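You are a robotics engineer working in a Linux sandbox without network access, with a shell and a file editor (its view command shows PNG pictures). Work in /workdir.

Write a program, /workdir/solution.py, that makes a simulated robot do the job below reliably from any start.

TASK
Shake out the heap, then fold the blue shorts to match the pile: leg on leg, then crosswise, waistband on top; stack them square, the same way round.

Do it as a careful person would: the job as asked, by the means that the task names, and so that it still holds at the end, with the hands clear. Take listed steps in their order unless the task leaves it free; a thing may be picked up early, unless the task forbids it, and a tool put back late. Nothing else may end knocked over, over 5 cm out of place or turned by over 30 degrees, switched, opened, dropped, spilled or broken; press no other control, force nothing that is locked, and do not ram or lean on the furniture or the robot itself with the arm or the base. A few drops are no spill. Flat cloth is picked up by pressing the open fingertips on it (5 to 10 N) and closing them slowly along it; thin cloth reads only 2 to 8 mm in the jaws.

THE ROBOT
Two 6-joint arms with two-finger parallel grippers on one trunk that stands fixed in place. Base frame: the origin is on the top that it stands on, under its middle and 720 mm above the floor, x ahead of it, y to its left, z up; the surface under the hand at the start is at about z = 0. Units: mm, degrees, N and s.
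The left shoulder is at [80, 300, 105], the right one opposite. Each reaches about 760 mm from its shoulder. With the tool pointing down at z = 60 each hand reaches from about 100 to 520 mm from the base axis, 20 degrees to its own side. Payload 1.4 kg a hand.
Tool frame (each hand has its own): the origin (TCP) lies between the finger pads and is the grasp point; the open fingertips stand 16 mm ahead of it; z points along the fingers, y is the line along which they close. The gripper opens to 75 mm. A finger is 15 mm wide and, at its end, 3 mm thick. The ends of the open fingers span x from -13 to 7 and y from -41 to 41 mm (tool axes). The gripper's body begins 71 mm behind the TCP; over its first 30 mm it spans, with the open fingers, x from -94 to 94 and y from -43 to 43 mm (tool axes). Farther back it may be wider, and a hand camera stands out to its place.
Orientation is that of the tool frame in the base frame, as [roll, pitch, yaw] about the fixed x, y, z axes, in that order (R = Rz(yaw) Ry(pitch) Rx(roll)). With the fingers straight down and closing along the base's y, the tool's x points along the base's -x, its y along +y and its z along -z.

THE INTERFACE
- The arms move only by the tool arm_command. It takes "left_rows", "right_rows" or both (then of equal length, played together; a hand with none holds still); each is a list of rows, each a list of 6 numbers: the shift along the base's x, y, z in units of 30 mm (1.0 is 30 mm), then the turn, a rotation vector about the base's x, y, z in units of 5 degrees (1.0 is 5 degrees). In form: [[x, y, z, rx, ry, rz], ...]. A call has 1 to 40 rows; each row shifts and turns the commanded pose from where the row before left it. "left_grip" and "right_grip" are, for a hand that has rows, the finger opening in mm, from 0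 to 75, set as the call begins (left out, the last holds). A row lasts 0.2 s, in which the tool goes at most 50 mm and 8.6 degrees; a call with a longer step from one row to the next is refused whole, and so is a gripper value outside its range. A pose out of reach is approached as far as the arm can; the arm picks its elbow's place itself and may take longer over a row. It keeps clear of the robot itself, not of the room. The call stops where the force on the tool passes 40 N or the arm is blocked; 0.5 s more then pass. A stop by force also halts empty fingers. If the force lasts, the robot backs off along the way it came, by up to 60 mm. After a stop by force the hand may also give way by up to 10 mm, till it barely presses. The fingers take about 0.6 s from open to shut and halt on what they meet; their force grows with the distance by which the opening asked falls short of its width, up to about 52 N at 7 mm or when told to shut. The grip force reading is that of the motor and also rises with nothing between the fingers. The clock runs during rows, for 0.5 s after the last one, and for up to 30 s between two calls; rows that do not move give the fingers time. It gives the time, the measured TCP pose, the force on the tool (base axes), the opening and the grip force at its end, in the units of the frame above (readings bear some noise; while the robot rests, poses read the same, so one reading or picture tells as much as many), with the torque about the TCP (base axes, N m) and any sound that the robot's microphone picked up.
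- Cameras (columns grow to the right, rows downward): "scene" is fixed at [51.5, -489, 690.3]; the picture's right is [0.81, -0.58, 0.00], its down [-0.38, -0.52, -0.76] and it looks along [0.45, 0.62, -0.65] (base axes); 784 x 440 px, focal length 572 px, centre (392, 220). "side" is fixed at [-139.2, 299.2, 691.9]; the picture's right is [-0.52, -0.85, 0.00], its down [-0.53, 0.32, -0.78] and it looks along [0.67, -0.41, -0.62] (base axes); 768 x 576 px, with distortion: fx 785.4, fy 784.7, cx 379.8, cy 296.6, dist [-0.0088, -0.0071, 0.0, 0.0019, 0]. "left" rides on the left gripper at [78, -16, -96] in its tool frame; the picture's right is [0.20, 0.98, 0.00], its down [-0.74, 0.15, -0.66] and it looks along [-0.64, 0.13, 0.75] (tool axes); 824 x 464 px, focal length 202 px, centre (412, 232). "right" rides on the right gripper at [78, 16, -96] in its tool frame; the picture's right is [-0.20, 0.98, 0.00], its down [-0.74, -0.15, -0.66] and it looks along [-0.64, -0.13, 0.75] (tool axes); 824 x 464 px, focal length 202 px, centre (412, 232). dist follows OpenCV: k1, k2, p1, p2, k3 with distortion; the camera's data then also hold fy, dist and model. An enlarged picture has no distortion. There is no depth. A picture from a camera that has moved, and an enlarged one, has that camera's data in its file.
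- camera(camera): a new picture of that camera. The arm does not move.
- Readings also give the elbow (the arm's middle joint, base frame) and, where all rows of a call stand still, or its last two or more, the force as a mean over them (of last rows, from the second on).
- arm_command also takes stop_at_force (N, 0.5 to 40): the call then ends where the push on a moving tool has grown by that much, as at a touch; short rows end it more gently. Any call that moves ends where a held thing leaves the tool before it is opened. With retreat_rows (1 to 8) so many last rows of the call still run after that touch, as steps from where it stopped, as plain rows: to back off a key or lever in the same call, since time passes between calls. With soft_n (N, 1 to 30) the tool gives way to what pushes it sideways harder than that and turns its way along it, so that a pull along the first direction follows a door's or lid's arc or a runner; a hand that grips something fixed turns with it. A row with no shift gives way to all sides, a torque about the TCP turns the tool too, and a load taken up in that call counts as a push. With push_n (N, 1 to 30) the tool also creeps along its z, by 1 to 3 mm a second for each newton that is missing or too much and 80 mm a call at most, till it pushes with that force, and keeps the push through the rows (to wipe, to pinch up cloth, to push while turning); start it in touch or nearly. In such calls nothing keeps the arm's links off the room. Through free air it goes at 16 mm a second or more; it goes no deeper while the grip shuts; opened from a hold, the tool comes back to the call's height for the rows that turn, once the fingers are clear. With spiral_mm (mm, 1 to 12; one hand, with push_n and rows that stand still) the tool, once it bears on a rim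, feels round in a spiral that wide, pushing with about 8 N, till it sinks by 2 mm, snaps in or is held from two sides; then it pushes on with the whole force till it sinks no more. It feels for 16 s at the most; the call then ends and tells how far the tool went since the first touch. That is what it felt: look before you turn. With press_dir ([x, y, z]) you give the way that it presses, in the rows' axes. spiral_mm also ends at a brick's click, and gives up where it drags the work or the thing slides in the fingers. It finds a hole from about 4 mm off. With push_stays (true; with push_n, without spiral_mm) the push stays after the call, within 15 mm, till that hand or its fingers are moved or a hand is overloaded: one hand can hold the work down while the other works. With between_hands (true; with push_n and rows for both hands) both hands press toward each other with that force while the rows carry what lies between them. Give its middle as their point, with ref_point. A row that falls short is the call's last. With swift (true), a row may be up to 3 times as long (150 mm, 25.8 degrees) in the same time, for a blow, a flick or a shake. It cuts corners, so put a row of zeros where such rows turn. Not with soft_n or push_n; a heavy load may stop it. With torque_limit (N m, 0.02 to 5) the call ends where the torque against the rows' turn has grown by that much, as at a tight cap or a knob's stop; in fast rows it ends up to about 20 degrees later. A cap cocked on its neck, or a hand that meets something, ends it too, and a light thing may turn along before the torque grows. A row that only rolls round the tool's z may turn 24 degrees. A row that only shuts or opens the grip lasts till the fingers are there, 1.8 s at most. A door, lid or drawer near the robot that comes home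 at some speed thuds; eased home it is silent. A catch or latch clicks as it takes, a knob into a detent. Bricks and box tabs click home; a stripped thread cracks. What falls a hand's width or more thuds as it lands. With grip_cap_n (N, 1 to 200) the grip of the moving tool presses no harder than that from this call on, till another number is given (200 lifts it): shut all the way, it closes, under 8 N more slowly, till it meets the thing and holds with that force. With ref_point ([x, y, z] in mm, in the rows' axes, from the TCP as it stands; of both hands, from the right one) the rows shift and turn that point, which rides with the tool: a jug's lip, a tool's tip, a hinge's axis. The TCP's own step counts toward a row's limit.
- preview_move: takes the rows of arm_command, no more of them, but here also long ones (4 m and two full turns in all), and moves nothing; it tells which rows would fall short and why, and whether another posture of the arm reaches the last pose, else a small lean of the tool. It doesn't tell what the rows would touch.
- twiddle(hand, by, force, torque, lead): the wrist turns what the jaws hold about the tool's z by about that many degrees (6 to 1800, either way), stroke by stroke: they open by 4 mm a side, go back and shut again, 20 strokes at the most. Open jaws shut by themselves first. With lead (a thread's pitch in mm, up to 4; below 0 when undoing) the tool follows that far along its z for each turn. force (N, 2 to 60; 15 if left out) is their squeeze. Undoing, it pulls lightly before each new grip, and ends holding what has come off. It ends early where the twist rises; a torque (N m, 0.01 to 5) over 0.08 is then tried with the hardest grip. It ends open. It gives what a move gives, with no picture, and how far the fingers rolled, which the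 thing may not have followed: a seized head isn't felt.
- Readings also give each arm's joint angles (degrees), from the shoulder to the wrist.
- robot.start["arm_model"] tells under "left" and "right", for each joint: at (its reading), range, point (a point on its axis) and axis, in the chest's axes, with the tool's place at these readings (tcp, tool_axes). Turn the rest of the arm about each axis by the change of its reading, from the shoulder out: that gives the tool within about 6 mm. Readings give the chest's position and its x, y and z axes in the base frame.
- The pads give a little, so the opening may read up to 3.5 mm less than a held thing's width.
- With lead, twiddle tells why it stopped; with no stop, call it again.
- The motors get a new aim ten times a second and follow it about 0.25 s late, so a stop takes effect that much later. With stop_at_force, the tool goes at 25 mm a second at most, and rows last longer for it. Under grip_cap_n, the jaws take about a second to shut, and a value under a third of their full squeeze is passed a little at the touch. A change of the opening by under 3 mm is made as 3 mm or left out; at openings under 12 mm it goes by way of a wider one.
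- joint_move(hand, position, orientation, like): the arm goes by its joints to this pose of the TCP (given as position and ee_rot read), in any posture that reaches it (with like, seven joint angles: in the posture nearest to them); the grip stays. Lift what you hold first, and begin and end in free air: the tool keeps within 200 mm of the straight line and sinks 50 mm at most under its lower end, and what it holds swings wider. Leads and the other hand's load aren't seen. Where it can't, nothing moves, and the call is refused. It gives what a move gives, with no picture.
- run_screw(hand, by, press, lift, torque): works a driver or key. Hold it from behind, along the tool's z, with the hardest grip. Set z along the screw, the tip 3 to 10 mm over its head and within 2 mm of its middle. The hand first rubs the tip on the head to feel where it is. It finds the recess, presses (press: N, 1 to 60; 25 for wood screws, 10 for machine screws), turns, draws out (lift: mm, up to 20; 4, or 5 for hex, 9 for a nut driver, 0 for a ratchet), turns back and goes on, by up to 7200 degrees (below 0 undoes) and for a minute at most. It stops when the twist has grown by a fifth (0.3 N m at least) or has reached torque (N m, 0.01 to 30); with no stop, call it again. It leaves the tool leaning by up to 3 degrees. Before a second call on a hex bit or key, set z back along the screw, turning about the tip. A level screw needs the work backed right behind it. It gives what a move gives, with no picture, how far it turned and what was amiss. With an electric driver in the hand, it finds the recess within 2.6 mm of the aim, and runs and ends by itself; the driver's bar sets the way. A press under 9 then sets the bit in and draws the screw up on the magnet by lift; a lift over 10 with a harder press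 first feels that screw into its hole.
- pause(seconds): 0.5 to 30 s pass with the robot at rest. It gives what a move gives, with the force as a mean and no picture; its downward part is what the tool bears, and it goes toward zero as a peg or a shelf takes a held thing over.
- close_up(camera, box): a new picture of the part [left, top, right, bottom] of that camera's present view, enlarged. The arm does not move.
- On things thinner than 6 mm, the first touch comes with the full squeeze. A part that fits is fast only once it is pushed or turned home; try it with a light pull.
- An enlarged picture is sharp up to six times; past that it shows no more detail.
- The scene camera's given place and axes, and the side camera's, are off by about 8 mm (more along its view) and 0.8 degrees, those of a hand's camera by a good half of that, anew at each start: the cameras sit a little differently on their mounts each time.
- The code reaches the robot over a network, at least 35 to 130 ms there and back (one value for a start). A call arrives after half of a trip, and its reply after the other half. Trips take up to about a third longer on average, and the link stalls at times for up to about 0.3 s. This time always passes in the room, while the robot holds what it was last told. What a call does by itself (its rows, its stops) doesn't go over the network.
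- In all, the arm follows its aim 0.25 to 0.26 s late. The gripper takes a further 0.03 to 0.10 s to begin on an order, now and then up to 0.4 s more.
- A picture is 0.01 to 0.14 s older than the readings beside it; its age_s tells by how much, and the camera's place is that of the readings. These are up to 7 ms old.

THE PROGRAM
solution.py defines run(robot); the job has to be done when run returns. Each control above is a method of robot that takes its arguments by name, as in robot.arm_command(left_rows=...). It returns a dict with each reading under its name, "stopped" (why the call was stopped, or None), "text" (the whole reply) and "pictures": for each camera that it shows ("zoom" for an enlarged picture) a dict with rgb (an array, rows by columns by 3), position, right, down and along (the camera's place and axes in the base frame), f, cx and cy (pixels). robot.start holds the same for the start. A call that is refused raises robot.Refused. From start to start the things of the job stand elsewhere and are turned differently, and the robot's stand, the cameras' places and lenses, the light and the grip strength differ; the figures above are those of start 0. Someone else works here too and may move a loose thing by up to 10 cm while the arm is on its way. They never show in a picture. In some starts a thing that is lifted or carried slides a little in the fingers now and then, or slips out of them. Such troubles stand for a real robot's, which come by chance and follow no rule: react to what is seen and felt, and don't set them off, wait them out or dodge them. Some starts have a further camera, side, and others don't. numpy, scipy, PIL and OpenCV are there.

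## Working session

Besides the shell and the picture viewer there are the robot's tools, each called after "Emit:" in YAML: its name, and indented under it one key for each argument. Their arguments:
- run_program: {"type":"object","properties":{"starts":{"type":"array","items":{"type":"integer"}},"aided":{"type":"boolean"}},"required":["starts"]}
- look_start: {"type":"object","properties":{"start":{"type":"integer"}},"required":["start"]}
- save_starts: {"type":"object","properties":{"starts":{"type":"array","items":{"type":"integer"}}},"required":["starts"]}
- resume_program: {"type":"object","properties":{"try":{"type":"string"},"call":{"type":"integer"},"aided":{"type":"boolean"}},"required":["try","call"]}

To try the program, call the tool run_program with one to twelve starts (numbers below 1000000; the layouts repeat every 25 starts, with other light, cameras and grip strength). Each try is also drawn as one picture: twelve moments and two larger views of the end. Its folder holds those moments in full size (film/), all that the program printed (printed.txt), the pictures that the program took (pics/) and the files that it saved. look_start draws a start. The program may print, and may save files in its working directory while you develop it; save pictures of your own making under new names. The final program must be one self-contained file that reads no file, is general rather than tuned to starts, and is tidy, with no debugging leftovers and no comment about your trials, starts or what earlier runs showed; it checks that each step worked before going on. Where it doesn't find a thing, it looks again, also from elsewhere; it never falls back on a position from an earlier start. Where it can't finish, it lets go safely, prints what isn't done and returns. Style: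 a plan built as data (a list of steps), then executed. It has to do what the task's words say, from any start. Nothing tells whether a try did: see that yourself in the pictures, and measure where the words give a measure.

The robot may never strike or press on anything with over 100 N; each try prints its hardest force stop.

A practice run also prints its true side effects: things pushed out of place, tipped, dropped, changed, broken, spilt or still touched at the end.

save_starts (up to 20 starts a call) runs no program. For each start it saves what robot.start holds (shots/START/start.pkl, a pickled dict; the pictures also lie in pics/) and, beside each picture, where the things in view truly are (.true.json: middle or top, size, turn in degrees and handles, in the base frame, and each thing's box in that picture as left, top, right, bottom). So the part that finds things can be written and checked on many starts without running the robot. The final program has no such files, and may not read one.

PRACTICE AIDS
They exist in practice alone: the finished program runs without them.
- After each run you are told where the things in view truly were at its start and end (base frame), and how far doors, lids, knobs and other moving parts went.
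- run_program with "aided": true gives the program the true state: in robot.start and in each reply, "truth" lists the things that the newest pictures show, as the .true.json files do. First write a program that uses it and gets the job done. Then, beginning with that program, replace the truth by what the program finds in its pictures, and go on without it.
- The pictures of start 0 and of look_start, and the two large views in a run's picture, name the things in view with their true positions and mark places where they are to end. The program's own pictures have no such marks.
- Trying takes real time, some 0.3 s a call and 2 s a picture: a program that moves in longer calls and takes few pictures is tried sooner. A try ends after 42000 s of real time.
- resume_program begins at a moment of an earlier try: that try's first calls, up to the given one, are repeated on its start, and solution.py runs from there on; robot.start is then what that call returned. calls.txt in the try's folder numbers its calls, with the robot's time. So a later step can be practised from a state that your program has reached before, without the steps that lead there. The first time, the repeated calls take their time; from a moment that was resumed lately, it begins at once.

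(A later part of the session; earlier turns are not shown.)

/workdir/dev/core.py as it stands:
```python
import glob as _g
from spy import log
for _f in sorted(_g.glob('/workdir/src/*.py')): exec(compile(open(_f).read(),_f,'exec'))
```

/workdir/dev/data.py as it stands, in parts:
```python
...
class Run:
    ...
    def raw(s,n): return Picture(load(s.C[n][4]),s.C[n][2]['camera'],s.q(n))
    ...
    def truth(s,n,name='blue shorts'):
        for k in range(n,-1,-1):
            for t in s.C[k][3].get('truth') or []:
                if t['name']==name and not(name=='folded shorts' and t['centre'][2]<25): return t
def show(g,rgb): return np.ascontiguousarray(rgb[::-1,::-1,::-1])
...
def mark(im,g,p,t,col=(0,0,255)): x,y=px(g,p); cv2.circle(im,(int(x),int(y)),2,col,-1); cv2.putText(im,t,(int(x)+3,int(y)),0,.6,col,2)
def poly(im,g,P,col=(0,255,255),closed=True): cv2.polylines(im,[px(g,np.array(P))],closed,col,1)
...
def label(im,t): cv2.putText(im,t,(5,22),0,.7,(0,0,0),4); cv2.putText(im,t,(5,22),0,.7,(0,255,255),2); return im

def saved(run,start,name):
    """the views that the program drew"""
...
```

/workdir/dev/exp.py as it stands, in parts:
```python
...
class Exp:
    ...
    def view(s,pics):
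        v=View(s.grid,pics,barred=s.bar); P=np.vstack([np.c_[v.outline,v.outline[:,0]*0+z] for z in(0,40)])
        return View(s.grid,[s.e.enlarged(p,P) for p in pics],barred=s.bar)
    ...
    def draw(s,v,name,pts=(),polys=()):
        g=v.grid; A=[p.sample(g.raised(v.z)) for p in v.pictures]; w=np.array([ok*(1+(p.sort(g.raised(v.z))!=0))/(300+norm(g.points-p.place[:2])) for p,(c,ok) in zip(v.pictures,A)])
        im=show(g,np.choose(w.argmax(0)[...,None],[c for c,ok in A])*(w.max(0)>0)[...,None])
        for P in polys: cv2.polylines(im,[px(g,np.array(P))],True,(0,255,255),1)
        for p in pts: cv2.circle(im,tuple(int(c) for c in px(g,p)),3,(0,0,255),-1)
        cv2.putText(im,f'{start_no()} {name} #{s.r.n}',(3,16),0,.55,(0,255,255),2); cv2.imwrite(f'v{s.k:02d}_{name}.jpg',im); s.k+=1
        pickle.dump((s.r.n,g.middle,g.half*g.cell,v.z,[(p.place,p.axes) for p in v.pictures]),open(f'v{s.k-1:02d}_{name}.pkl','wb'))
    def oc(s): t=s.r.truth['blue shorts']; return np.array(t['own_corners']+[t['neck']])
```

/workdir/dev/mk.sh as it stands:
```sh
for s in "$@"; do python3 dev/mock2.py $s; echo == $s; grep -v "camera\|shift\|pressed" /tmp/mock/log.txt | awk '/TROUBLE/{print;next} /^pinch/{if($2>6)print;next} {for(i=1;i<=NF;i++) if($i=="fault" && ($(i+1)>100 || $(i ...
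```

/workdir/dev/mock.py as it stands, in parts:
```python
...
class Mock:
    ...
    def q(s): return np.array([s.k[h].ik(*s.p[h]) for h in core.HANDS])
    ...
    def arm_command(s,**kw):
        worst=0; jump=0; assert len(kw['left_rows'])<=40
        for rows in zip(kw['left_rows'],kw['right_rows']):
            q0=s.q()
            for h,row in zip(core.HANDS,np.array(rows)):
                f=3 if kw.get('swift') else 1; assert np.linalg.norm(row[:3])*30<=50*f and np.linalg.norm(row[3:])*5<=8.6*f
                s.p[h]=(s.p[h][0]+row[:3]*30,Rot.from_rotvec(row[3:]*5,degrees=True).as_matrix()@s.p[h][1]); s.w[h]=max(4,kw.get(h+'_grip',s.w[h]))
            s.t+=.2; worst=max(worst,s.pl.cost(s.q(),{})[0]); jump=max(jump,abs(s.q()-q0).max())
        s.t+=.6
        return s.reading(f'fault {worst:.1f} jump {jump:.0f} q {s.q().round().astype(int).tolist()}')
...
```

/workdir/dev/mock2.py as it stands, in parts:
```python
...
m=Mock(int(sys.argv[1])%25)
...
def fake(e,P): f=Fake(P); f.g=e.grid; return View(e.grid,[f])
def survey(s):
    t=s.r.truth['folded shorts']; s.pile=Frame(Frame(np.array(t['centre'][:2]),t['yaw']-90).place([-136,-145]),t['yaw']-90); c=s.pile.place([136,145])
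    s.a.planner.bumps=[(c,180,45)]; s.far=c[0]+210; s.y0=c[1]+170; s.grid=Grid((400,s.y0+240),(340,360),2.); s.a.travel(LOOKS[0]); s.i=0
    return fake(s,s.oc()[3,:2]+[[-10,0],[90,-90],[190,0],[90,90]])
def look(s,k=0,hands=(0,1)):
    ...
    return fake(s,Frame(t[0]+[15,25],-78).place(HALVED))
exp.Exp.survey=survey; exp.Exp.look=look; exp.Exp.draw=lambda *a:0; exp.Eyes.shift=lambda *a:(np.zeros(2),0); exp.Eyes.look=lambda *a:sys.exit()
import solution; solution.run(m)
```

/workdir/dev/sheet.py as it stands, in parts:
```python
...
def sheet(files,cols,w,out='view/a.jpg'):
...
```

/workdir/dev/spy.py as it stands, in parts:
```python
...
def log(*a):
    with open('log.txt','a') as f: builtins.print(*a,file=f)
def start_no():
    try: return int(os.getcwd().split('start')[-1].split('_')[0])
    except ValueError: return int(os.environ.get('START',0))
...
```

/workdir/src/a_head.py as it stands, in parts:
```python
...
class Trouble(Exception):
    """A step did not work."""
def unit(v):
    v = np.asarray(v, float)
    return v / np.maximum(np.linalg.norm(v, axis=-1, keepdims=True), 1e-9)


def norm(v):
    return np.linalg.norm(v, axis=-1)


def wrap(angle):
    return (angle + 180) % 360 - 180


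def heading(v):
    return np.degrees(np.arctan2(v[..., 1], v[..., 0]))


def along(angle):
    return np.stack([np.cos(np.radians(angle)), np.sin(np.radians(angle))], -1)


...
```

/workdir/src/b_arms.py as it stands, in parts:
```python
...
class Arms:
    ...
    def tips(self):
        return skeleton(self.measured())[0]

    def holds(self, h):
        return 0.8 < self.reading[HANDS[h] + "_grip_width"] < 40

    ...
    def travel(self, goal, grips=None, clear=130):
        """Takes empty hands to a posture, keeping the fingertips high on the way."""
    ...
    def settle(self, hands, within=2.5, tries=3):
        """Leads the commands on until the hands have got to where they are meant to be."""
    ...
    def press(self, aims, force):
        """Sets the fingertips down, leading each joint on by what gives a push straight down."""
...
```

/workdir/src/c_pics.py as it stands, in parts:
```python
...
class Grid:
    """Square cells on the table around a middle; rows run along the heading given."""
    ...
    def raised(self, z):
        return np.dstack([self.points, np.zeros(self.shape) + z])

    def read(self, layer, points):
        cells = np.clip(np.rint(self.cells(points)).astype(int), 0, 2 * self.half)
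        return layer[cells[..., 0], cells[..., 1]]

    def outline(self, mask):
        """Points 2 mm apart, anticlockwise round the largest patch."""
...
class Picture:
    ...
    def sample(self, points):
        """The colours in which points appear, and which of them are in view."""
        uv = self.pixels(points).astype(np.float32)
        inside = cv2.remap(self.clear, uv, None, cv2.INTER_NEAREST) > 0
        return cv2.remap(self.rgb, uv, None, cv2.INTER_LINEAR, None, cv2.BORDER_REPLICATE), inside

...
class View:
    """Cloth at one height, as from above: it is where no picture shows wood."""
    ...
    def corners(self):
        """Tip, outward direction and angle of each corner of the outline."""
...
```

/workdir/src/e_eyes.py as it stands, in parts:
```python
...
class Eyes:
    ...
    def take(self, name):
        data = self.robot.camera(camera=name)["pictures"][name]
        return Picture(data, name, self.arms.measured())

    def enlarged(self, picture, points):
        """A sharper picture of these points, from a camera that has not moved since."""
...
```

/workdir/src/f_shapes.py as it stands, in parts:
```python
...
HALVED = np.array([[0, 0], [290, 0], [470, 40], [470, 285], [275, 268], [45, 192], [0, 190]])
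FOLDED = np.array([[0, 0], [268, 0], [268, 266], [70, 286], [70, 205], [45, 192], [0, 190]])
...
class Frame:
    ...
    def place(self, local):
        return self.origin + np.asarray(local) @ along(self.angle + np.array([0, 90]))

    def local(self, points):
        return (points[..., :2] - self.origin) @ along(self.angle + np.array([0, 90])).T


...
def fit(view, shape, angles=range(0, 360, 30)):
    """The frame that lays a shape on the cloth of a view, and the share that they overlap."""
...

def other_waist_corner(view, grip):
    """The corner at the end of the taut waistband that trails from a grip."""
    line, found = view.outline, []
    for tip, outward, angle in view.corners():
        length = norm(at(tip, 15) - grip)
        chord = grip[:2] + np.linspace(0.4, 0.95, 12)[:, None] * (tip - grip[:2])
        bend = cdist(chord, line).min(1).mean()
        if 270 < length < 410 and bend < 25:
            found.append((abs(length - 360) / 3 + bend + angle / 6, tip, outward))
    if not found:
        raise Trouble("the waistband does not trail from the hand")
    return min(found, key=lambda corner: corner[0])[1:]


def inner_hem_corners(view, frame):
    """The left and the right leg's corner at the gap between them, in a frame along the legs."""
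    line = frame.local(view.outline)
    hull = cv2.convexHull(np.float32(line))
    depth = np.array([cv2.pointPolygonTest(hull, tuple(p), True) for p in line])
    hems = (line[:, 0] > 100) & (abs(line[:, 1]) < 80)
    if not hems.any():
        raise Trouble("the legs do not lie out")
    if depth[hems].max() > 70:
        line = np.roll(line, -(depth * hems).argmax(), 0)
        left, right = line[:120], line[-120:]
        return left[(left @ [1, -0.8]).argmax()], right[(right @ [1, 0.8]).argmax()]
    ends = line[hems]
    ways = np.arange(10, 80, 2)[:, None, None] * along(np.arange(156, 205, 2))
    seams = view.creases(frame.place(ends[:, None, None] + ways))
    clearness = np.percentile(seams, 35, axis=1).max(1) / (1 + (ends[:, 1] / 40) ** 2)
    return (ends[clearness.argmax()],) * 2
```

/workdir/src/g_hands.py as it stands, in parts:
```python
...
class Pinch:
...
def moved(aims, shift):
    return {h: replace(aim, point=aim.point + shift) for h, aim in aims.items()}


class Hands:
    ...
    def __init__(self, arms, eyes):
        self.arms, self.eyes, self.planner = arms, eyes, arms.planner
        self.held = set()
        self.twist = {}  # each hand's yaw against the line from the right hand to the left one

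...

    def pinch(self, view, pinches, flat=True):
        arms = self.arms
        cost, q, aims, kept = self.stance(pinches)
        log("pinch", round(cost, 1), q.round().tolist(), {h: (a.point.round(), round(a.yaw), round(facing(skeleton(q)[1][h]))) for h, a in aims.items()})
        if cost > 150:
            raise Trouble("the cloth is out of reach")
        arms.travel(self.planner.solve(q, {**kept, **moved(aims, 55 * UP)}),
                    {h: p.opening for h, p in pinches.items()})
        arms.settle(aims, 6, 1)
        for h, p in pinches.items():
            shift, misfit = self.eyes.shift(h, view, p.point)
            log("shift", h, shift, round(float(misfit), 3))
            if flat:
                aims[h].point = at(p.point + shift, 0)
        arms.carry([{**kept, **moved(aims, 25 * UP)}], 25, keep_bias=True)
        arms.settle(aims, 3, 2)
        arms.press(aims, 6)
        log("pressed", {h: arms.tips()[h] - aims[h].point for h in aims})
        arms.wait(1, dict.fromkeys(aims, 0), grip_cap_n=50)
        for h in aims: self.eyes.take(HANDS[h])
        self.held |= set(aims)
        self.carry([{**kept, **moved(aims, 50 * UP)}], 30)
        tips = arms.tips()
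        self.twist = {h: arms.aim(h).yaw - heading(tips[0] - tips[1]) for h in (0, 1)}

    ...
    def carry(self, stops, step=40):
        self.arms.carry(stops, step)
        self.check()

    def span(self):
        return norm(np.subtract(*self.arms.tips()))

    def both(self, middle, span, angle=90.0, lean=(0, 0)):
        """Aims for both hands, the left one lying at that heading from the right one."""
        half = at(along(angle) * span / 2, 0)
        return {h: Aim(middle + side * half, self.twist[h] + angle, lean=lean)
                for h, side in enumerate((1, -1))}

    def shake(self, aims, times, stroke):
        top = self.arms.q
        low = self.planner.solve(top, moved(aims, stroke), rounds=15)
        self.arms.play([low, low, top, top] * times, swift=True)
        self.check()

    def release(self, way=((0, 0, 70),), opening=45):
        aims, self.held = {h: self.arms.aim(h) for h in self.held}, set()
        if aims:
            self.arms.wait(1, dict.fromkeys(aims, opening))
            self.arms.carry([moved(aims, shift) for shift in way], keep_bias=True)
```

```bash
cd /workdir && cat > /tmp/a.py <<'E'
import sys; sys.path.insert(0,'/workdir/dev')
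from data import *
ims=[]
for s in (25,33,12,9):
    R=Run('010',s); zs=[n for n in R.zooms if R.C[n][2]['camera']=='left' and n>19 and R.truth(n)['top_z']<200]
    print(s,zs,[R.truth(n)['lies_open'] for n in zs])
    for n in (zs[1:3]+zs*2)[:2]:
        p=R.raw(n); g=Grid((400,130),(320,340),1.8); im=show(g,p.sample(g.raised(3))[0]); t=R.truth(n)
        for i,c in enumerate(t['own_corners']+[t['neck']]): mark(im,g,np.array(c),'0123n'[i])
        ims.append(label(im,f'{s} #{n}'))
os.remove('view/a.jpg'); sheet(ims,4,375)
E
python3 /tmp/a.py
```

```text
25 [33, 54, 81, 102, 128] [0.19, 0.53, 0.53, 0.5, 0.36]
33 [32, 55, 83, 102, 129] [0.2, 0.58, 0.79, 0.59, 0.39]
12 [] []
9 [54, 82, 103, 130] [0.74, 0.68, 0.53, 0.45]
```

View /workdir/view/a.jpg

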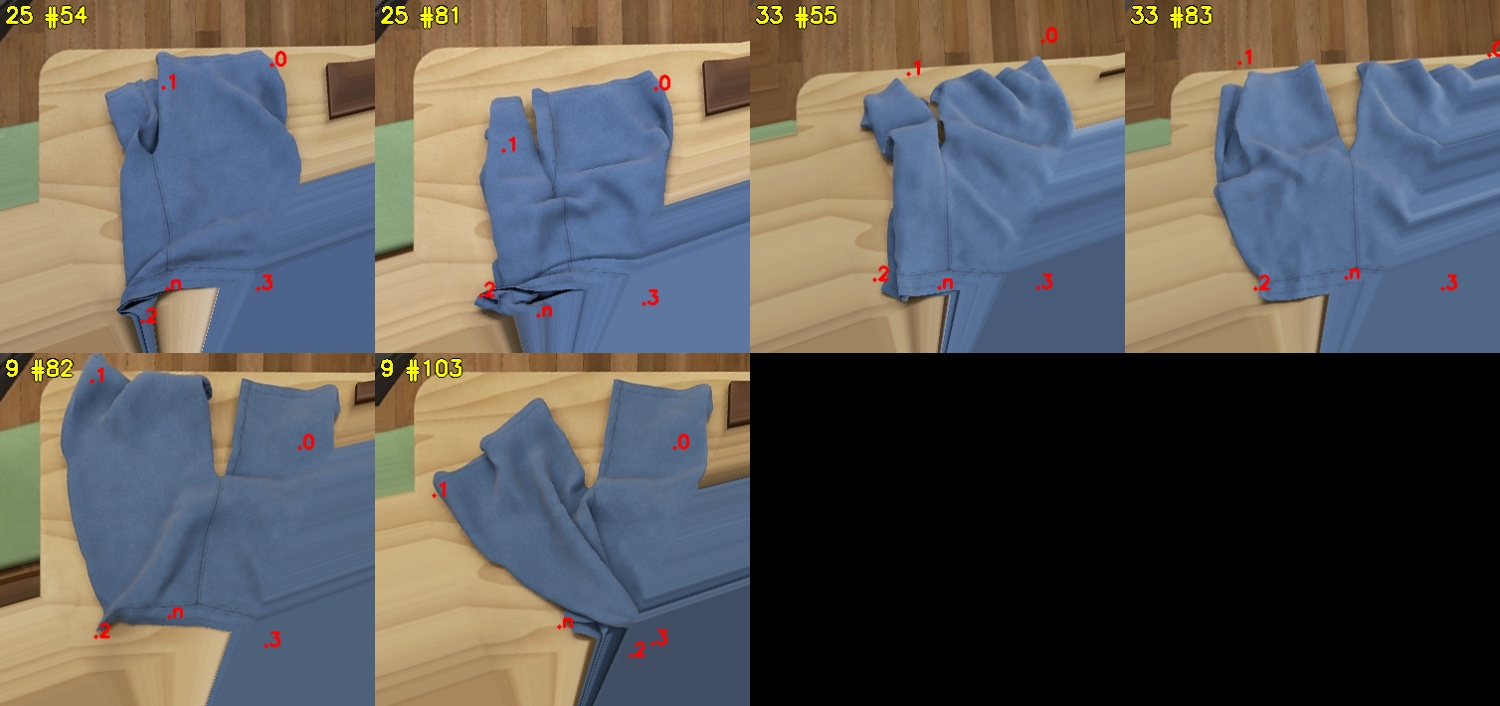

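```bash
cd /workdir && cat > /tmp/a.py <<'E'
import sys; sys.path.insert(0,'/workdir/dev')
from data import *
ims=[]
for s in (1,4,9,11,23,25):
    v=saved('012',s,'heap')[0]; t=v.R.truth(v.n); oc=np.array(t['own_corners']+[t['neck']])
    g=Grid((oc[2]+oc[3])/2,(75,135),.55,heading(oc[2]-oc[3])-90)
    im=show(g,v.pictures[0].sample(g.raised(5))[0]); poly(im,g,v.outline)
    for i,c in enumerate(oc): mark(im,g,c,'0123n'[i])
    for tip,out,ang in v.corners(): mark(im,g,tip,f'{ang:.0f}',(0,255,0))
    ims.append(label(im,f'{s}')); print(s,oc[2:].round().tolist())
os.remove('view/a.jpg'); sheet(ims,3,490)
E
python3 /tmp/a.py
```

```text
1 [[314.0, 362.0, 5.0], [229.0, 239.0, 2.0], [339.0, 304.0, 1.0]]
4 [[358.0, 220.0, 5.0], [313.0, 77.0, 2.0], [399.0, 171.0, 1.0]]
9 [[388.0, 277.0, 5.0], [305.0, 152.0, 2.0], [414.0, 219.0, 1.0]]
11 [[369.0, 267.0, 5.0], [377.0, 117.0, 2.0], [425.0, 236.0, 1.0]]
23 [[318.0, 297.0, 5.0], [347.0, 150.0, 2.0], [377.0, 274.0, 1.0]]
25 [[370.0, 257.0, 5.0], [314.0, 117.0, 2.0], [407.0, 205.0, 1.0]]
```

View /workdir/view/a.jpg

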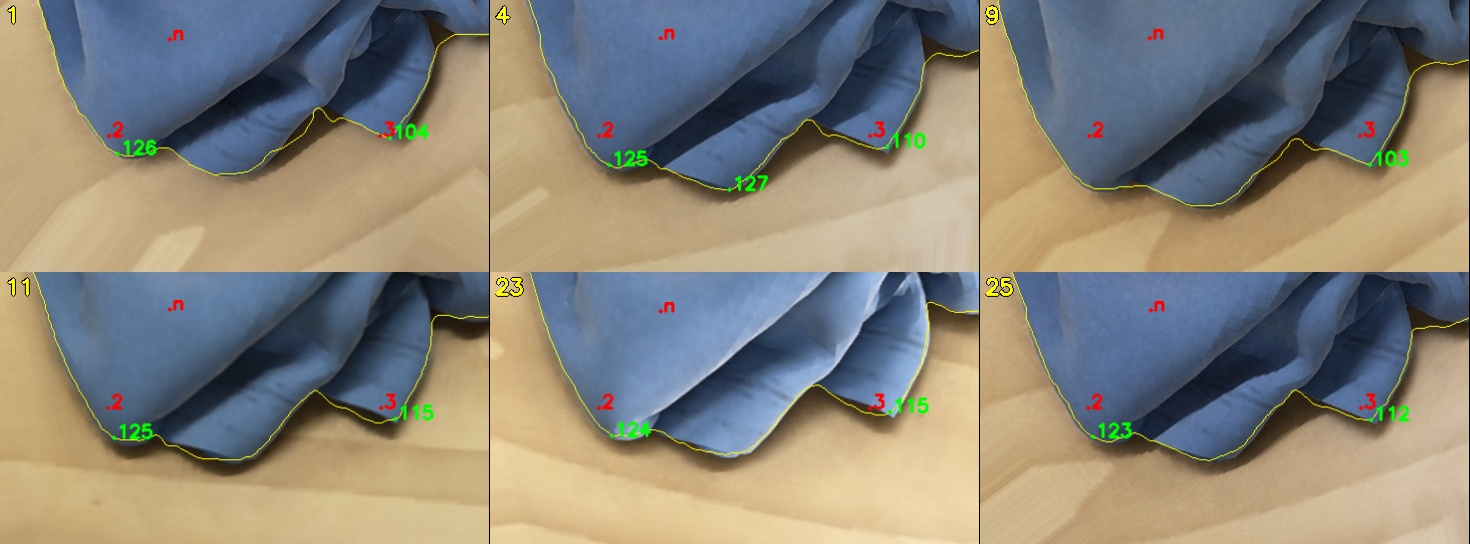

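```bash
cd /workdir && ls runs/011_start4 runs/009_start0 | tr '\n' ' '; cat > /tmp/a.py <<'E'
import sys; sys.path.insert(0,'/workdir/dev')
from data import *
V=[]
for run,ss in (('012',[25,9,10,23,4,6,5,20,11,1,7,21]),('011',[33,12,3])):
  for s in ss:
    try: v=saved(run,s,'heap')[0]
    except Exception as e: print(s,e); continue
    t=v.R.truth(v.n); oc=np.array(t['own_corners']); line=v.outline; out=[]
    for tip,o,ang in v.corners():
        i=norm(line-tip).argmin(); L=np.roll(line,-i,0); res=0
        for part in (L[2:17],L[-16:-1]):
            c=part-part.mean(0); res+=np.linalg.svd(c)[1][1]/np.sqrt(len(c))
        if o[0]<.2: out.append(('*' if norm(tip-oc[3,:2])<25 else '')+f'a{ang:.0f} h{wrap(heading(o)-180):.0f} r{res:.1f}')
    print(s,' | '.join(out))
E
python3 /tmp/a.py
```

```text
runs/009_start0: D.pkl calls.txt film film.png pics printed.txt solution.py  runs/011_start4: calls.pkl calls.txt film film.png log.txt pics printed.txt solution.py v00_heap.jpg v00_heap.pkl v01_trail.jpg v01_trail.pkl v02_spread.jpg v02_spread.pkl v03_paired.jpg v03_paired.pkl v04_half87.jpg v04_half87.pkl v05_end.jpg v05_end.pkl 25 a121 h30 r1.6 | a123 h-46 r1.5 | *a112 h-4 r0.9
9 *a103 h-15 r1.0 | a112 h10 r1.6
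10 a115 h15 r1.8 | a121 h-45 r2.2 | *a109 h-16 r1.9
23 *a115 h35 r1.1 | a111 h65 r1.3 | a124 h-9 r1.4
4 *a110 h5 r0.8 | a121 h28 r1.8 | a125 h-37 r2.4 | a127 h-6 r0.8
6 *a108 h-5 r1.1 | a117 h29 r1.7 | a125 h-44 r2.0 | a134 h-19 r0.9
5 *a107 h4 r0.7 | a113 h42 r1.2 | a123 h-28 r2.3
20 a133 h-3 r1.3 | *a115 h4 r1.0 | a102 h41 r0.9 | a126 h-33 r1.6
11 *a115 h29 r1.3 | a105 h53 r1.2 | a125 h-21 r1.7
1 *a104 h-20 r1.0 | a107 h12 r1.5 | a126 h-54 r1.0
7 *a110 h15 r1.0 | a114 h49 r1.7 | a122 h-18 r1.8
21 *a110 h7 r1.2 | a113 h46 r1.6 | a128 h-27 r1.9
33 *a110 h12 r0.5 | a117 h43 r1.4 | a119 h-24 r2.6
12 *a114 h11 r0.8 | a118 h47 r2.1 | a117 h-19 r2.4
3 *a115 h25 r0.9 | a108 h49 r1.4 | a129 h-24 r0.8
```

```bash
cd /workdir && cat > /tmp/a.py <<'E'
import sys; sys.path.insert(0,'/workdir/dev')
from data import *
for run,ss in (('012',[25,9,10,23,4,6,5,20,11,1,7,21]),('011',[33,12,3])):
  for s in ss:
    v=saved(run,s,'heap')[0]
    t=v.R.truth(v.n); oc=np.array(t['own_corners']); line=v.outline; out=[]
    hull=cv2.convexHull(np.float32(line)); depth=np.array([cv2.pointPolygonTest(hull,tuple(p),True) for p in line])
    for tip,o,ang in v.corners():
        i=norm(line-tip).argmin(); D=np.roll(depth,-i,0); L=np.roll(line,-i,0)
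        out.append(('*' if norm(tip-oc[3,:2])<25 else '')+f'{D[:35].max()-D[0]:.0f},{D[-35:].max()-D[0]:.0f}')
        if out[-1][0]=='*':
            B=L[::-1]; n=D[::-1][:35].argmax(); ch=unit(B[n+50]-B[n]); bulge=(B[n:n+50]-B[n])@along(heading(ch)+90); j=n+bulge.argmax()
            F=Frame(oc[2,:2],heading(oc[2]-oc[3])-90); out.append(f'notch {2*n} lobe {2*(j-n)} {F.local(B[j])} p85 {F.local(B[n+42])}')
    print(s,' | '.join(out))
E
python3 /tmp/a.py
```

```text
25 6,19 | 3,6 | 8,3 | 11,8 | 1,11 | 8,1 | *19,26 | notch 44 lobe 62 [-28.7 -68.3] p85 [-22.8 -47.5]
9 *18,24 | notch 42 lobe 54 [-36.7 -74.5] p85 [-33.7 -46. ] | 5,18 | 5,10 | 11,4 | 1,8
10 4,18 | 5,11 | 9,3 | 11,9 | 1,11 | 9,1 | *18,26 | notch 46 lobe 60 [-27.1 -72.6] p85 [-21.2 -50. ]
23 *28,25 | notch 46 lobe 52 [-23.5 -81.3] p85 [-21.3 -50.2] | 4,28 | 2,8 | 10,6 | 1,10 | 7,1
4 *19,26 | notch 46 lobe 58 [-29.7 -72.3] p85 [-23.2 -47.5] | 5,19 | 3,7 | 11,8 | 2,11 | 8,1 | 26,8
6 *19,25 | notch 44 lobe 56 [-25.6 -77. ] p85 [-20.4 -50.4] | 4,19 | 3,5 | 9,3 | 9,9 | 1,9 | 8,1 | 25,8
5 *21,27 | notch 48 lobe 50 [-37.5 -74.6] p85 [-36.1 -42.2] | 7,21 | 3,6 | 7,2 | 10,7 | 1,10 | 10,1
20 27,6 | *24,27 | notch 44 lobe 60 [-29.2 -58. ] p85 [-22.3 -33.7] | 7,24 | 2,9 | 11,7 | 1,11 | 6,1
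11 *24,26 | notch 48 lobe 52 [-26.8 -78.2] p85 [-25.8 -46.2] | 5,24 | 11,6 | 1,11 | 7,0
1 *17,25 | notch 44 lobe 56 [-20.  -75.4] p85 [-17.7 -48.2] | 4,17 | 6,8 | 1,6 | 9,1
7 *21,24 | notch 40 lobe 58 [-27.9 -69.7] p85 [-22.3 -43.3] | 5,21 | 2,5 | 1,8 | 8,1
21 *22,26 | notch 44 lobe 56 [-28.1 -69.6] p85 [-24.  -41.5] | 6,22 | 3,6 | 5,3 | 9,5 | 1,9 | 7,1
33 *22,27 | notch 44 lobe 54 [-15.3 -73.1] p85 [-12.5 -43.7] | 4,22 | 2,4 | 11,5 | 1,11 | 9,1
12 *24,26 | notch 42 lobe 58 [-32.5 -76.1] p85 [-27.9 -50.8] | 4,24 | 2,4 | 10,5 | 1,10 | 9,0
3 *25,26 | notch 48 lobe 48 [-25.3 -81.1] p85 [-25.3 -45.5] | 6,25 | 2,4 | 11,6 | 1,11 | 7,1
```

```bash
cd /workdir && python3 - <<'E'
import re
s=open('src/f_shapes.py').read()
a=s.index('def other_waist_corner'); b=s.index('def inner_hem_corners')
s=s[:a]+'''def depths(line):
    """How far inside its hull each point of an outline lies."""
    hull = cv2.convexHull(np.float32(line))
    return np.array([cv2.pointPolygonTest(hull, tuple(p), True) for p in line])


def heap_holds(view):
    """The corner that juts farthest out of a heap, and the edge of the next pleat on its left.

    Each is given as a point of the outline and the direction out of the heap there.
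    """
    depth, found = depths(view.outline), []
    for tip, outward, _ in view.corners():
        order = (norm(view.outline - tip).argmin() - np.arange(len(depth))) % len(depth)
        notches = depth[order] - depth[order[0]]
        pleat = view.outline[np.roll(order, -notches[:35].argmax())]
        edge = pleat[42], along(heading(pleat[47] - pleat[34]) + 90)
        found.append((min(notches[:35].max(), notches[-35:].max()), (tip, outward), edge))
    if not found:
        raise Trouble("the heap shows no corner")
    return max(found, key=lambda holds: holds[0])[1:]


def waist_corners(view, frame):
    """The left and the right end of the waistband, in a frame along the legs."""
    line = frame.local(view.outline)
    return np.array([line[(line @ [-1, side]).argmax()] for side in (0.8, -0.8)])


'''+s[b:]
s=s.replace('''    hull = cv2.convexHull(np.float32(line))
    depth = np.array([cv2.pointPolygonTest(hull, tuple(p), True) for p in line])
    hems =''','''    depth = depths(line)
    hems =''')
open('src/f_shapes.py','w').write(s)
s=open('src/g_hands.py').read()
s=s.replace("def pinch(self, view, pinches, flat=True):","def pinch(self, view, pinches, lift=50):").replace("""            if flat:
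                aims[h].point = at(p.point + shift, 0)""","""            aims[h].point = at(p.point + shift, 0)""").replace("arms.press(aims, 6)","arms.press(aims, self.force)").replace("moved(aims, 50 * UP)","moved(aims, lift * UP)").replace("        self.held = set()\n","        self.held, self.force = set(), 6\n")
open('src/g_hands.py','w').write(s)
E
cat > solution.py <<'E'
import sys; sys.path.insert(0,'/workdir/dev')
from exp import *
STARTS=[25,9,10,23,4,6,5,20,11,1,7,21]
def run(robot):
    try: job(robot)
    except Trouble as t: log('TROUBLE',t); print(t)
def job(robot):
    k=STARTS.index(start_no()); e=Exp(robot); a,h=e.a,e.h; v=e.survey(); far,y0=e.far,e.y0
    B=k%2; style=k//2%3; h.force=[6,11][(k+k//2+k//4)%2]; myaw=[55,-70][k//3%2]; iron=(k//2+k//4+k//6)%2; log('VARIANT',B,style,h.force,myaw,iron)
    yI=y0+235
    (tip,out),(edge,eo)=heap_holds(v); e.draw(v,'heap',[tip,edge]); W=Pinch(tip-13*out,heading(out),50,0,-.3*out)
    h.pinch(v,{0:Pinch(edge-11*eo,heading(eo),40,0,-.3*eo)},12)
    def corner(c,i,ax=0):
        F=Frame(c,ax); s=1-2*i
        return [Pinch(F.place([12,-10*s]),ax-45*s,45),Pinch(F.place([14,-14*s]),ax,44),Pinch(F.place([14,-14*s]),ax-70*s,44)][style]
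    def spread(span,pleat):
        top=h.both(np.array([400,yI,570]),span); h.carry([h.both(at(a.tips().mean(0),300),(h.span()+span)/2),top],60); h.shake(top,3,(50,0,-90)); log('span',h.span()); span=min(span,h.span()+12)
        way=[[620,470],[480,370]]+([[330,300],[245,285],[255,245],[345,160],[215,25],[165,14]] if pleat else [[330,190],[240,70],[180,14]])
        h.carry([h.both(np.array([x,yI,z]),span) for x,z in way],45); h.release()
    if B:
        h.carry([moved({0:a.aim(0)},at(60*along(heading(eo)+10),0))],30); h.release(); v=e.look(); oc=e.oc()[:,:2]
        (t2,o2,_),(t3,o3,_)=[min(v.corners(),key=lambda c:norm(c[0]-oc[i])) for i in(2,3)]; e.draw(v,'pulled',[t2,t3],[oc[[2,2]]+[[0,5],[0,-5]]])
        h.pinch(v,{0:Pinch(t2-13*o2,heading(o2),44,0,-.3*o2),1:Pinch(t3-13*o3,heading(o3),50,0,-.3*o3)}); h.twist={i:np.clip(wrap(a.aim(i).yaw),-60,60)-90 for i in(0,1)}; spread(365,True)
    else:
        h.carry([{0:replace(a.aim(0),point=a.aim(0).point+at(50*along(heading(eo)-40),0),lean=(0,-.4))}],30)
        h.pinch(v,{1:W}); h.twist={i:np.clip(wrap(a.aim(i).yaw),-60,60)-90 for i in(0,1)}; spread(325,False)
    waist=Frame(np.array([160,yI]),0)
    for n in range(3):
        v=e.look(); ends=waist.place(waist_corners(v,waist)); oc=e.oc(); e.draw(v,f'spread{n}_B{B}_s{style}',ends,[oc[[i,i],:2]+[[0,5],[0,-5]] for i in range(5)])
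        if (B or n) and norm(oc[2]-oc[3])>325 and norm(oc[0]-oc[1])>400 or n==2: break
        h.pinch(v,{i:corner(ends[i],i) for i in(0,1)}); spread(365,True)
    line=waist.local(v.outline); m=waist.local(ends.mean(0))[1]; M=waist.place([np.median(line[(abs(line[:,1]-m)<15)&(line[:,0]<90),0]),m]); Il,Ir=inner_hem_corners(v,waist); log('I',Il,Ir,'M',M,oc[4]); e.draw(v,'MI',[M,*waist.place([Il,Ir])])
    if v.area<100000: return
    if norm(Il-Ir)>42:
        h.pinch(v,{0:Pinch(waist.place(Il+[-16,12]),-20,45)},25); h.carry([{0:replace(a.aim(0),point=at(waist.place(Ir+[-16,14]),15))}]); h.release()
        v=e.look(); I2=inner_hem_corners(v,waist); Il=Ir; e.draw(v,'paired',[M,*waist.place(I2)])
    h.pinch(v,{0:Pinch(M+[14,0],myaw,60,-200 if myaw>0 else 90),1:Pinch(waist.place([min(Il[0],Ir[0])-16,(Il+Ir)[1]/2]),0,min(75,52+norm(Il-Ir)),-80)})
    t=a.tips(); m=t.mean(0); ang=heading(t[0]-t[1])%360; yM=y0+265
    top=h.both(np.array([390,yM,390]),445); h.carry([h.both(np.array([370,m[1],200]),h.span()+50,ang-25),h.both(np.array([380,yM,330]),410,120),top],50); h.shake(top,2,(30,0,-60)); log('span',h.span()); span=min(445,h.span()+15)
    for c in('scene','left','right'): e.e.take(c)
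    F=Frame(np.array([np.clip(far-320,220,250),y0+235]),12); way=[[390,300],[390,150],[90,100]] if iron else [[370,300],[195,180],[65,60]]
    h.carry([h.both(at(F.place([x,0]),z),span,102,(.6,.1)) for x,z in way+[[0,16]]],45); h.release([(-35,-7,8),(-35,-7,70)],25)
    v=e.look(); f,iou=fit(v,HALVED,[-78]); log('halved',f,iou); P=f.local(v.points); row=P[abs(P[:,0]-268)<10,1]; lo,hi=row.min(),row.max()
    ends=f.place([[268,hi-17],[268,lo+14]]); e.draw(v,f'half{iou*100:.0f}_i{iron:d}_y{myaw}',ends,[f.place(HALVED)])
    if iou<.75: return
    h.pinch(v,{i:Pinch(ends[i],f.angle,[50,44][i],80) for i in(0,1)}); log('span',h.span(),hi-lo-31); span=hi-lo-31; L=258
    s0=max(-10,200-e.pile.origin[0])
    stop=lambda s,z:h.both(at(e.pile.place([s,12+span/2]),z),span,e.pile.angle+90)
    h.carry([h.both(at(ends.mean(0),300),span,f.angle+100),h.both(np.array([300,y0,L+100]),span,e.pile.angle+70),stop(s0-10,L+80)],45)
    for c in('scene','left','right'): e.e.take(c)
    h.carry([stop(s0,L+45),stop(L-45,95),stop(L,62)],30); a.settle((0,1),4,1)
    for c in('left','right'): e.e.take(c)
    h.release([(0,0,70)],45)
    pics=e.e.look(LOOKS[2]); g=Grid(e.pile.place([136,145]),(255,270),1.5,e.pile.angle); v=View(g,[e.e.enlarged(pics[1],g.raised(50)[::20,::20].reshape(-1,3))],50); e.draw(v,'end',[],[e.pile.place(FOLDED)]); e.e.take('scene')
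E
python3 - <<'E'
s=open('/workdir/dev/mock2.py').read()
a=s.index("    return fake(s,s.oc()[3,:2]"); b=s.index("exp.Exp.survey=survey")
s=s[:a]+'''    from data import saved
    s.heap=saved('012',int(sys.argv[1]),'heap')[0]; return s.heap
def look(s,k=0,hands=(0,1)):
    t=s.a.tips()[:,:2]; z=s.a.tips()[:,2]; q=s.a.q.copy(); q[list(hands)]=LOOKS[k][list(hands)]; s.a.travel(q,dict.fromkeys(hands,75)); f=Frame(t.mean(0),heading(t[0]-t[1])-90); T=s.r.truth['blue shorts']
    if z[1]>120: return s.heap
    if abs(f.angle)<5:
        T['own_corners']=[list(p)+[0] for p in f.place([[300,-250],[300,250],[0,180],[0,-180]])]; T['neck']=list(f.origin)+[0]; L=300
        return fake(s,f.place([[-15,-190],[L,-250],[L,-15],[L-100,0],[L,15],[L,250],[-15,190]]))
    return fake(s,Frame(t[0]+[-15,15],-78).place(HALVED))
'''+s[b:]
open('/workdir/dev/mock2.py','w').write(s)
E
sh dev/mk.sh 25 9 10 23 4 6 5 20 11 1 7 21
```

```text
== 25
pinch 29.9 [[-45.0, -2.0, 144.0, 59.0, -15.0, 40.0], [60.0, 13.0, 116.0, 53.0, -1.0, 15.0]] {0: (array([178., 286.,   0.]), -45, -88), 1: (array([178., -72.,   0.]), 45, 45)}
#28 t=51.6 real=3 cpu=0.21 19 {'swift': True} L[384. 289. 572.]  w4 R[387. -85. 569.]  w4  fault 417.4 jump 26 q [[-17, 0, 30, 65, -16, 68], [34, 6, 30, 50, 1, 0]]
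== 9
#27 t=56.4 real=2 cpu=0.04 6  L[159. 126.   2.]  w60 R[418.  92. -41.]  w75  fault 254.4 jump 2 q [[-50, -8, 141, 51, -2, -106], [54, 71, 32, 80, 8, -115]]
#28 t=57.2 real=2 cpu=0.00 1 {'left_grip': 0, 'right_grip': 0, 'grip_cap_n': 50} L[159. 126.   2.]  w4 R[418.  92. -41.]  w4  fault 254.4 jump 0 q [[-50, -8, 141, 51, -2, -106], [54, 71, 32, 80, 8, -115]]
#32 t=62.8 real=3 cpu=0.20 18 {'swift': True} L[378. 357. 401.]  w4 R[380. -93. 401.]  w4  fault 0.1 jump 32 q [[3, 2, 44, 85, -4, 40], [41, 12, 35, 85, 5, -64]]
== 10
#11 t=18.6 real=1 cpu=0.03 5  L[380. 292.  29.]  w4 R[319. 134. -34.]  w50  fault 143.0 jump 2 q [[-6, 21, 102, 58, 1, 43], [67, 68, 38, 80, 8, -97]]
#12 t=19.4 real=1 cpu=0.00 1 {'right_grip': 0, 'grip_cap_n': 50} L[380. 292.  29.]  w4 R[319. 134. -34.]  w4  fault 143.0 jump 0 q [[-6, 21, 102, 58, 1, 43], [67, 68, 38, 80, 8, -97]]
#28 t=52.4 real=2 cpu=0.22 16 {'swift': True} L[384. 293. 571.]  w4 R[387. -81. 571.]  w4  fault 387.6 jump 27 q [[10, 0, 30, 62, 12, -41], [24, 7, 30, 56, -8, 72]]
#36 t=77.0 real=4 cpu=0.05 6  L[159. 130.   2.]  w60 R[417.  96. -43.]  w75  fault 306.3 jump 3 q [[-49, -9, 142, 51, -2, -106], [55, 71, 32, 79, 9, -115]]
#37 t=77.8 real=4 cpu=0.00 1 {'left_grip': 0, 'right_grip': 0, 'grip_cap_n': 50} L[159. 130.   2.]  w4 R[417.  96. -43.]  w4  fault 306.3 jump 0 q [[-49, -9, 142, 51, -2, -106], [55, 71, 32, 79, 9, -115]]
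== 23
== 4
#28 t=49.6 real=2 cpu=0.19 17 {'swift': True} L[385. 232. 572.]  w4 R[ 386. -143.  571.]  w4  fault 104.2 jump 15 q [[-25, 1, 30, 68, -10, 86], [36, 4, 31, 59, 9, -63]]
#46 t=86.4 real=4 cpu=0.32 28 {'swift': True} L[200. 259.  31.]  w4 R[ 288. -173.   30.]  w4  fault 0.0 jump 31 q [[-54, -14, 146, 56, -22, 41], [23, -26, 154, 22, 5, 96]]
== 6
#37 t=65.0 real=3 cpu=0.31 29 {'swift': True} L[206. 264.  31.]  w4 R[ 288. -169.   30.]  w4  fault 0.7 jump 30 q [[-41, -6, 138, 65, -9, 73], [24, -26, 154, 22, 5, 97]]
== 5
pinch 37.3 [[-36.0, -0.0, 143.0, 60.0, -16.0, 39.0], [62.0, 17.0, 111.0, 54.0, -1.0, 17.0]] {0: (array([176., 309.,   0.]), -45, -78), 1: (array([176., -50.,   0.]), 45, 45)}
#28 t=53.2 real=3 cpu=0.19 19 {'swift': True} L[384. 312. 573.]  w4 R[387. -63. 569.]  w4  fault 380.1 jump 22 q [[-11, 0, 30, 70, -11, 89], [37, 8, 31, 48, 0, -8]]
== 20
#14 t=22.8 real=1 cpu=0.03 7  L[395. 322.  -5.]  w44 R[347. 144. -51.]  w50  fault 624.7 jump 3 q [[2, 29, 99, 53, 2, 23], [62, 59, 57, 47, 24, 39]]
#15 t=23.6 real=1 cpu=0.00 1 {'left_grip': 0, 'right_grip': 0, 'grip_cap_n': 50} L[395. 322.  -5.]  w4 R[347. 144. -51.]  w4  fault 624.7 jump 0 q [[2, 29, 99, 53, 2, 23], [62, 59, 57, 47, 24, 39]]
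#27 t=51.2 real=2 cpu=0.03 6  L[158. 172.   4.]  w60 R[410. 125. -51.]  w75  fault 461.7 jump 5 q [[-40, -17, 147, 53, -3, -95], [54, 71, 33, 61, 20, 36]]
#28 t=52.0 real=2 cpu=0.00 1 {'left_grip': 0, 'right_grip': 0, 'grip_cap_n': 50} L[158. 172.   4.]  w4 R[410. 125. -51.]  w4  fault 461.7 jump 0 q [[-40, -17, 147, 53, -3, -95], [54, 71, 33, 61, 20, 36]]
== 11
#28 t=51.2 real=2 cpu=0.19 16 {'swift': True} L[384. 316. 571.]  w4 R[387. -57. 571.]  w4  fault 393.1 jump 27 q [[15, 0, 30, 63, 13, -54], [27, 9, 30, 54, -9, 77]]
== 1
pinch 9.1 [[11.0, 1.0, 128.0, 46.0, 11.0, 64.0], [62.0, 67.0, 30.0, 77.0, -15.0, 110.0]] {0: (array([311., 353.,   0.]), -54, -54), 1: (array([237., 231.,   0.]), -20, -46)}
#14 t=23.8 real=1 cpu=0.08 7  L[292. 353.   1.]  w44 R[241. 197. -42.]  w50  fault 323.9 jump 4 q [[12, 2, 131, 46, 12, 65], [62, 71, 33, 79, -10, 109]]
#15 t=24.6 real=1 cpu=0.00 1 {'left_grip': 0, 'right_grip': 0, 'grip_cap_n': 50} L[292. 353.   1.]  w4 R[241. 197. -42.]  w4  fault 323.9 jump 0 q [[12, 2, 131, 46, 12, 65], [62, 71, 33, 79, -10, 109]]
pinch 6.9 [[-63.0, 6.0, 129.0, 59.0, -5.0, 21.0], [54.0, 61.0, 43.0, 44.0, 18.0, 27.0]] {0: (array([164., 166.,   0.]), -70, -85), 1: (array([449., 165.,   0.]), 0, 21)}
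#27 t=52.6 real=3 cpu=0.08 7  L[166. 145.   0.]  w60 R[407. 127. -56.]  w75  fault 757.3 jump 7 q [[-63, 7, 130, 52, -3, 22], [54, 65, 46, 50, 17, 28]]
#28 t=53.4 real=3 cpu=0.00 1 {'left_grip': 0, 'right_grip': 0, 'grip_cap_n': 50} L[166. 145.   0.]  w4 R[407. 127. -56.]  w4  fault 757.3 jump 0 q [[-63, 7, 130, 52, -3, 22], [54, 65, 46, 50, 17, 28]]
#31 t=55.0 real=3 cpu=0.10 5  L[164. 165.  66.]  w4 R[440. 161.  63.]  w4  fault 146.3 jump 8 q [[-60, -11, 128, 64, -1, 27], [54, 62, 30, 55, 18, 26]]
#37 t=67.2 real=4 cpu=0.42 27 {'swift': True} L[177. 388.  31.]  w4 R[259. -54.  30.]  w4  fault 0.1 jump 35 q [[33, -5, 134, 75, 10, 115], [52, -4, 133, 31, 17, 99]]
#48 t=91.4 real=6 cpu=0.56 31 {'swift': True} L[ 178. -129.  350.]  w4 R[ 192. -380.  343.]  w4  fault 245.9 jump 19 q [[-67, 25, 30, 85, 4, -79], [-31, -33, 78, 88, 0, 0]]
== 7
#28 t=50.2 real=2 cpu=0.19 17 {'swift': True} L[385. 230. 572.]  w4 R[ 386. -146.  571.]  w4  fault 103.4 jump 14 q [[-25, 1, 30, 69, -10, 92], [36, 4, 30, 61, 8, -67]]
== 21
#48 t=89.0 real=4 cpu=0.41 31 {'swift': True} L[ 182. -158.  349.]  w4 R[ 185. -405.  347.]  w4  fault 126.3 jump 24 q [[-68, 27, 30, 77, 5, -69], [-40, -32, 78, 86, 0, 1]]
```

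```bash
cd /workdir && sed -i 's/s.t+=.2; worst=/s.t+=.2; os.environ.get("V") and s.pl.cost(s.q(),{})[0]>60 and min(s.p[h][0][2] for h in s.p)>0 and print(round(s.t,1),round(s.pl.cost(s.q(),{})[0]),s.q().round().tolist(),[s.p[h][0].round().tolist() for h in s.p]); worst=/; s/worst=max(worst,s.pl.cost(s.q(),{})\[0\])/worst=max(worst,s.pl.cost(s.q(),{})[0]*(min(s.p[h][0][2] for h in s.p)>0))/' dev/mock.py && for s in 25 11 1; do V=1 python3 dev/mock2.py $s; echo; done
```

```text
48.8 91 [[-6.0, -41.0, 101.0, 88.0, 0.0, 0.0], [59.0, -8.0, 82.0, 85.0, -0.0, 15.0]] [[179.0, 288.0, 250.0], [176.0, -79.0, 255.0]]
49.0 417 [[-6.0, -37.0, 89.0, 90.0, 0.0, 0.0], [59.0, -13.0, 74.0, 85.0, -1.0, 15.0]] [[189.0, 287.0, 298.0], [175.0, -82.0, 308.0]]
49.2 204 [[-5.0, -33.0, 78.0, 88.0, -0.0, 0.0], [55.0, -11.0, 64.0, 85.0, 2.0, 15.0]] [[213.0, 288.0, 343.0], [204.0, -83.0, 350.0]]
49.4 73 [[-29.0, -33.0, 79.0, 87.0, -26.0, 1.0], [52.0, -8.0, 58.0, 85.0, 1.0, 13.0]] [[224.0, 294.0, 355.0], [221.0, -82.0, 371.0]]

48.6 80 [[6.0, -41.0, 102.0, 88.0, 0.0, -0.0], [54.0, -5.0, 81.0, 85.0, -7.0, 53.0]] [[180.0, 313.0, 250.0], [178.0, -48.0, 255.0]]
48.8 393 [[7.0, -37.0, 89.0, 90.0, 0.0, 0.0], [53.0, -9.0, 74.0, 85.0, -7.0, 53.0]] [[189.0, 315.0, 298.0], [176.0, -51.0, 307.0]]
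49.0 191 [[6.0, -33.0, 78.0, 88.0, 0.0, -0.0], [49.0, -8.0, 65.0, 85.0, -6.0, 55.0]] [[213.0, 315.0, 343.0], [205.0, -53.0, 350.0]]
49.2 65 [[31.0, -33.0, 80.0, 87.0, 28.0, -1.0], [47.0, -6.0, 59.0, 85.0, -5.0, 56.0]] [[224.0, 308.0, 353.0], [222.0, -52.0, 371.0]]

89.8 120 [[-55.0, 17.0, 36.0, 85.0, 6.0, -50.0], [3.0, -32.0, 76.0, 87.0, 1.0, 0.0]] [[244.0, -51.0, 359.0], [220.0, -294.0, 353.0]]
90.0 197 [[-58.0, 19.0, 34.0, 85.0, 7.0, -52.0], [-6.0, -32.0, 77.0, 88.0, 0.0, -0.0]] [[227.0, -71.0, 356.0], [216.0, -316.0, 350.0]]
90.2 240 [[-61.0, 21.0, 32.0, 85.0, 7.0, -57.0], [-14.0, -32.0, 77.0, 88.0, -0.0, -0.0]] [[212.0, -89.0, 354.0], [210.0, -336.0, 347.0]]
90.4 246 [[-64.0, 23.0, 30.0, 85.0, 6.0, -61.0], [-21.0, -33.0, 78.0, 88.0, -0.0, -0.0]] [[198.0, -105.0, 353.0], [203.0, -354.0, 345.0]]
90.6 226 [[-66.0, 24.0, 30.0, 85.0, 5.0, -71.0], [-27.0, -33.0, 78.0, 88.0, -0.0, -0.0]] [[187.0, -119.0, 351.0], [197.0, -369.0, 344.0]]
90.8 197 [[-67.0, 25.0, 30.0, 85.0, 4.0, -79.0], [-31.0, -33.0, 78.0, 88.0, -0.0, -0.0]] [[178.0, -129.0, 350.0], [192.0, -380.0, 343.0]]
```

```bash
cd /workdir && python3 - <<'E'
s=open('solution.py').read()
s=s.replace("h.both(at(a.tips().mean(0),300),(h.span()+span)/2)","h.both(np.array([330,a.tips()[:,1].mean(),300]),(h.span()+span)/2)")
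s=s.replace("s0=max(-10,200-e.pile.origin[0])","s0=next(s for s in range(-15,100,5) if norm(e.pile.place([s,12])-BASES[1,:2])>178)").replace("stop(s0-10,L+80)","stop(s0+10,L+80)")
s=s.replace("[[330,190],[240,70],[180,14]]","[[330,190],[250,70],[200,14]]")
open('solution.py','w').write(s)
E
sh dev/mk.sh 25 9 10 23 4 6 5 20 11 1 7 21
```

```text
== 25
== 9
#32 t=63.0 real=4 cpu=0.25 18 {'swift': True} L[378. 357. 401.]  w4 R[380. -93. 401.]  w4  fault 0.1 jump 32 q [[3, 2, 44, 85, -4, 40], [41, 12, 35, 85, 5, -64]]
== 10
== 23
== 4
#46 t=85.8 real=4 cpu=0.32 28 {'swift': True} L[200. 259.  31.]  w4 R[ 288. -173.   30.]  w4  fault 0.0 jump 31 q [[-54, -14, 146, 56, -22, 41], [23, -26, 154, 22, 5, 96]]
== 6
#37 t=64.8 real=3 cpu=0.32 29 {'swift': True} L[206. 264.  31.]  w4 R[ 288. -169.   30.]  w4  fault 0.7 jump 30 q [[-41, -6, 138, 65, -9, 73], [24, -26, 154, 22, 5, 97]]
== 5
== 20
== 11
== 1
pinch 9.1 [[11.0, 1.0, 128.0, 46.0, 11.0, 64.0], [62.0, 67.0, 30.0, 77.0, -15.0, 110.0]] {0: (array([311., 353.,   0.]), -54, -54), 1: (array([237., 231.,   0.]), -20, -46)}
pinch 6.9 [[-63.0, 6.0, 129.0, 59.0, -5.0, 21.0], [54.0, 61.0, 43.0, 44.0, 18.0, 27.0]] {0: (array([164., 166.,   0.]), -70, -85), 1: (array([449., 165.,   0.]), 0, 21)}
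#37 t=67.4 real=4 cpu=0.36 27 {'swift': True} L[177. 388.  31.]  w4 R[259. -54.  30.]  w4  fault 0.1 jump 35 q [[33, -5, 134, 75, 10, 115], [52, -4, 133, 31, 17, 99]]
== 7
== 21
#48 t=89.4 real=4 cpu=0.36 32 {'swift': True} L[ 203. -159.  350.]  w4 R[ 202. -401.  349.]  w4  fault 24.1 jump 29 q [[-66, 27, 31, 80, 4, -95], [-54, -33, 81, 85, -10, 36]]
```

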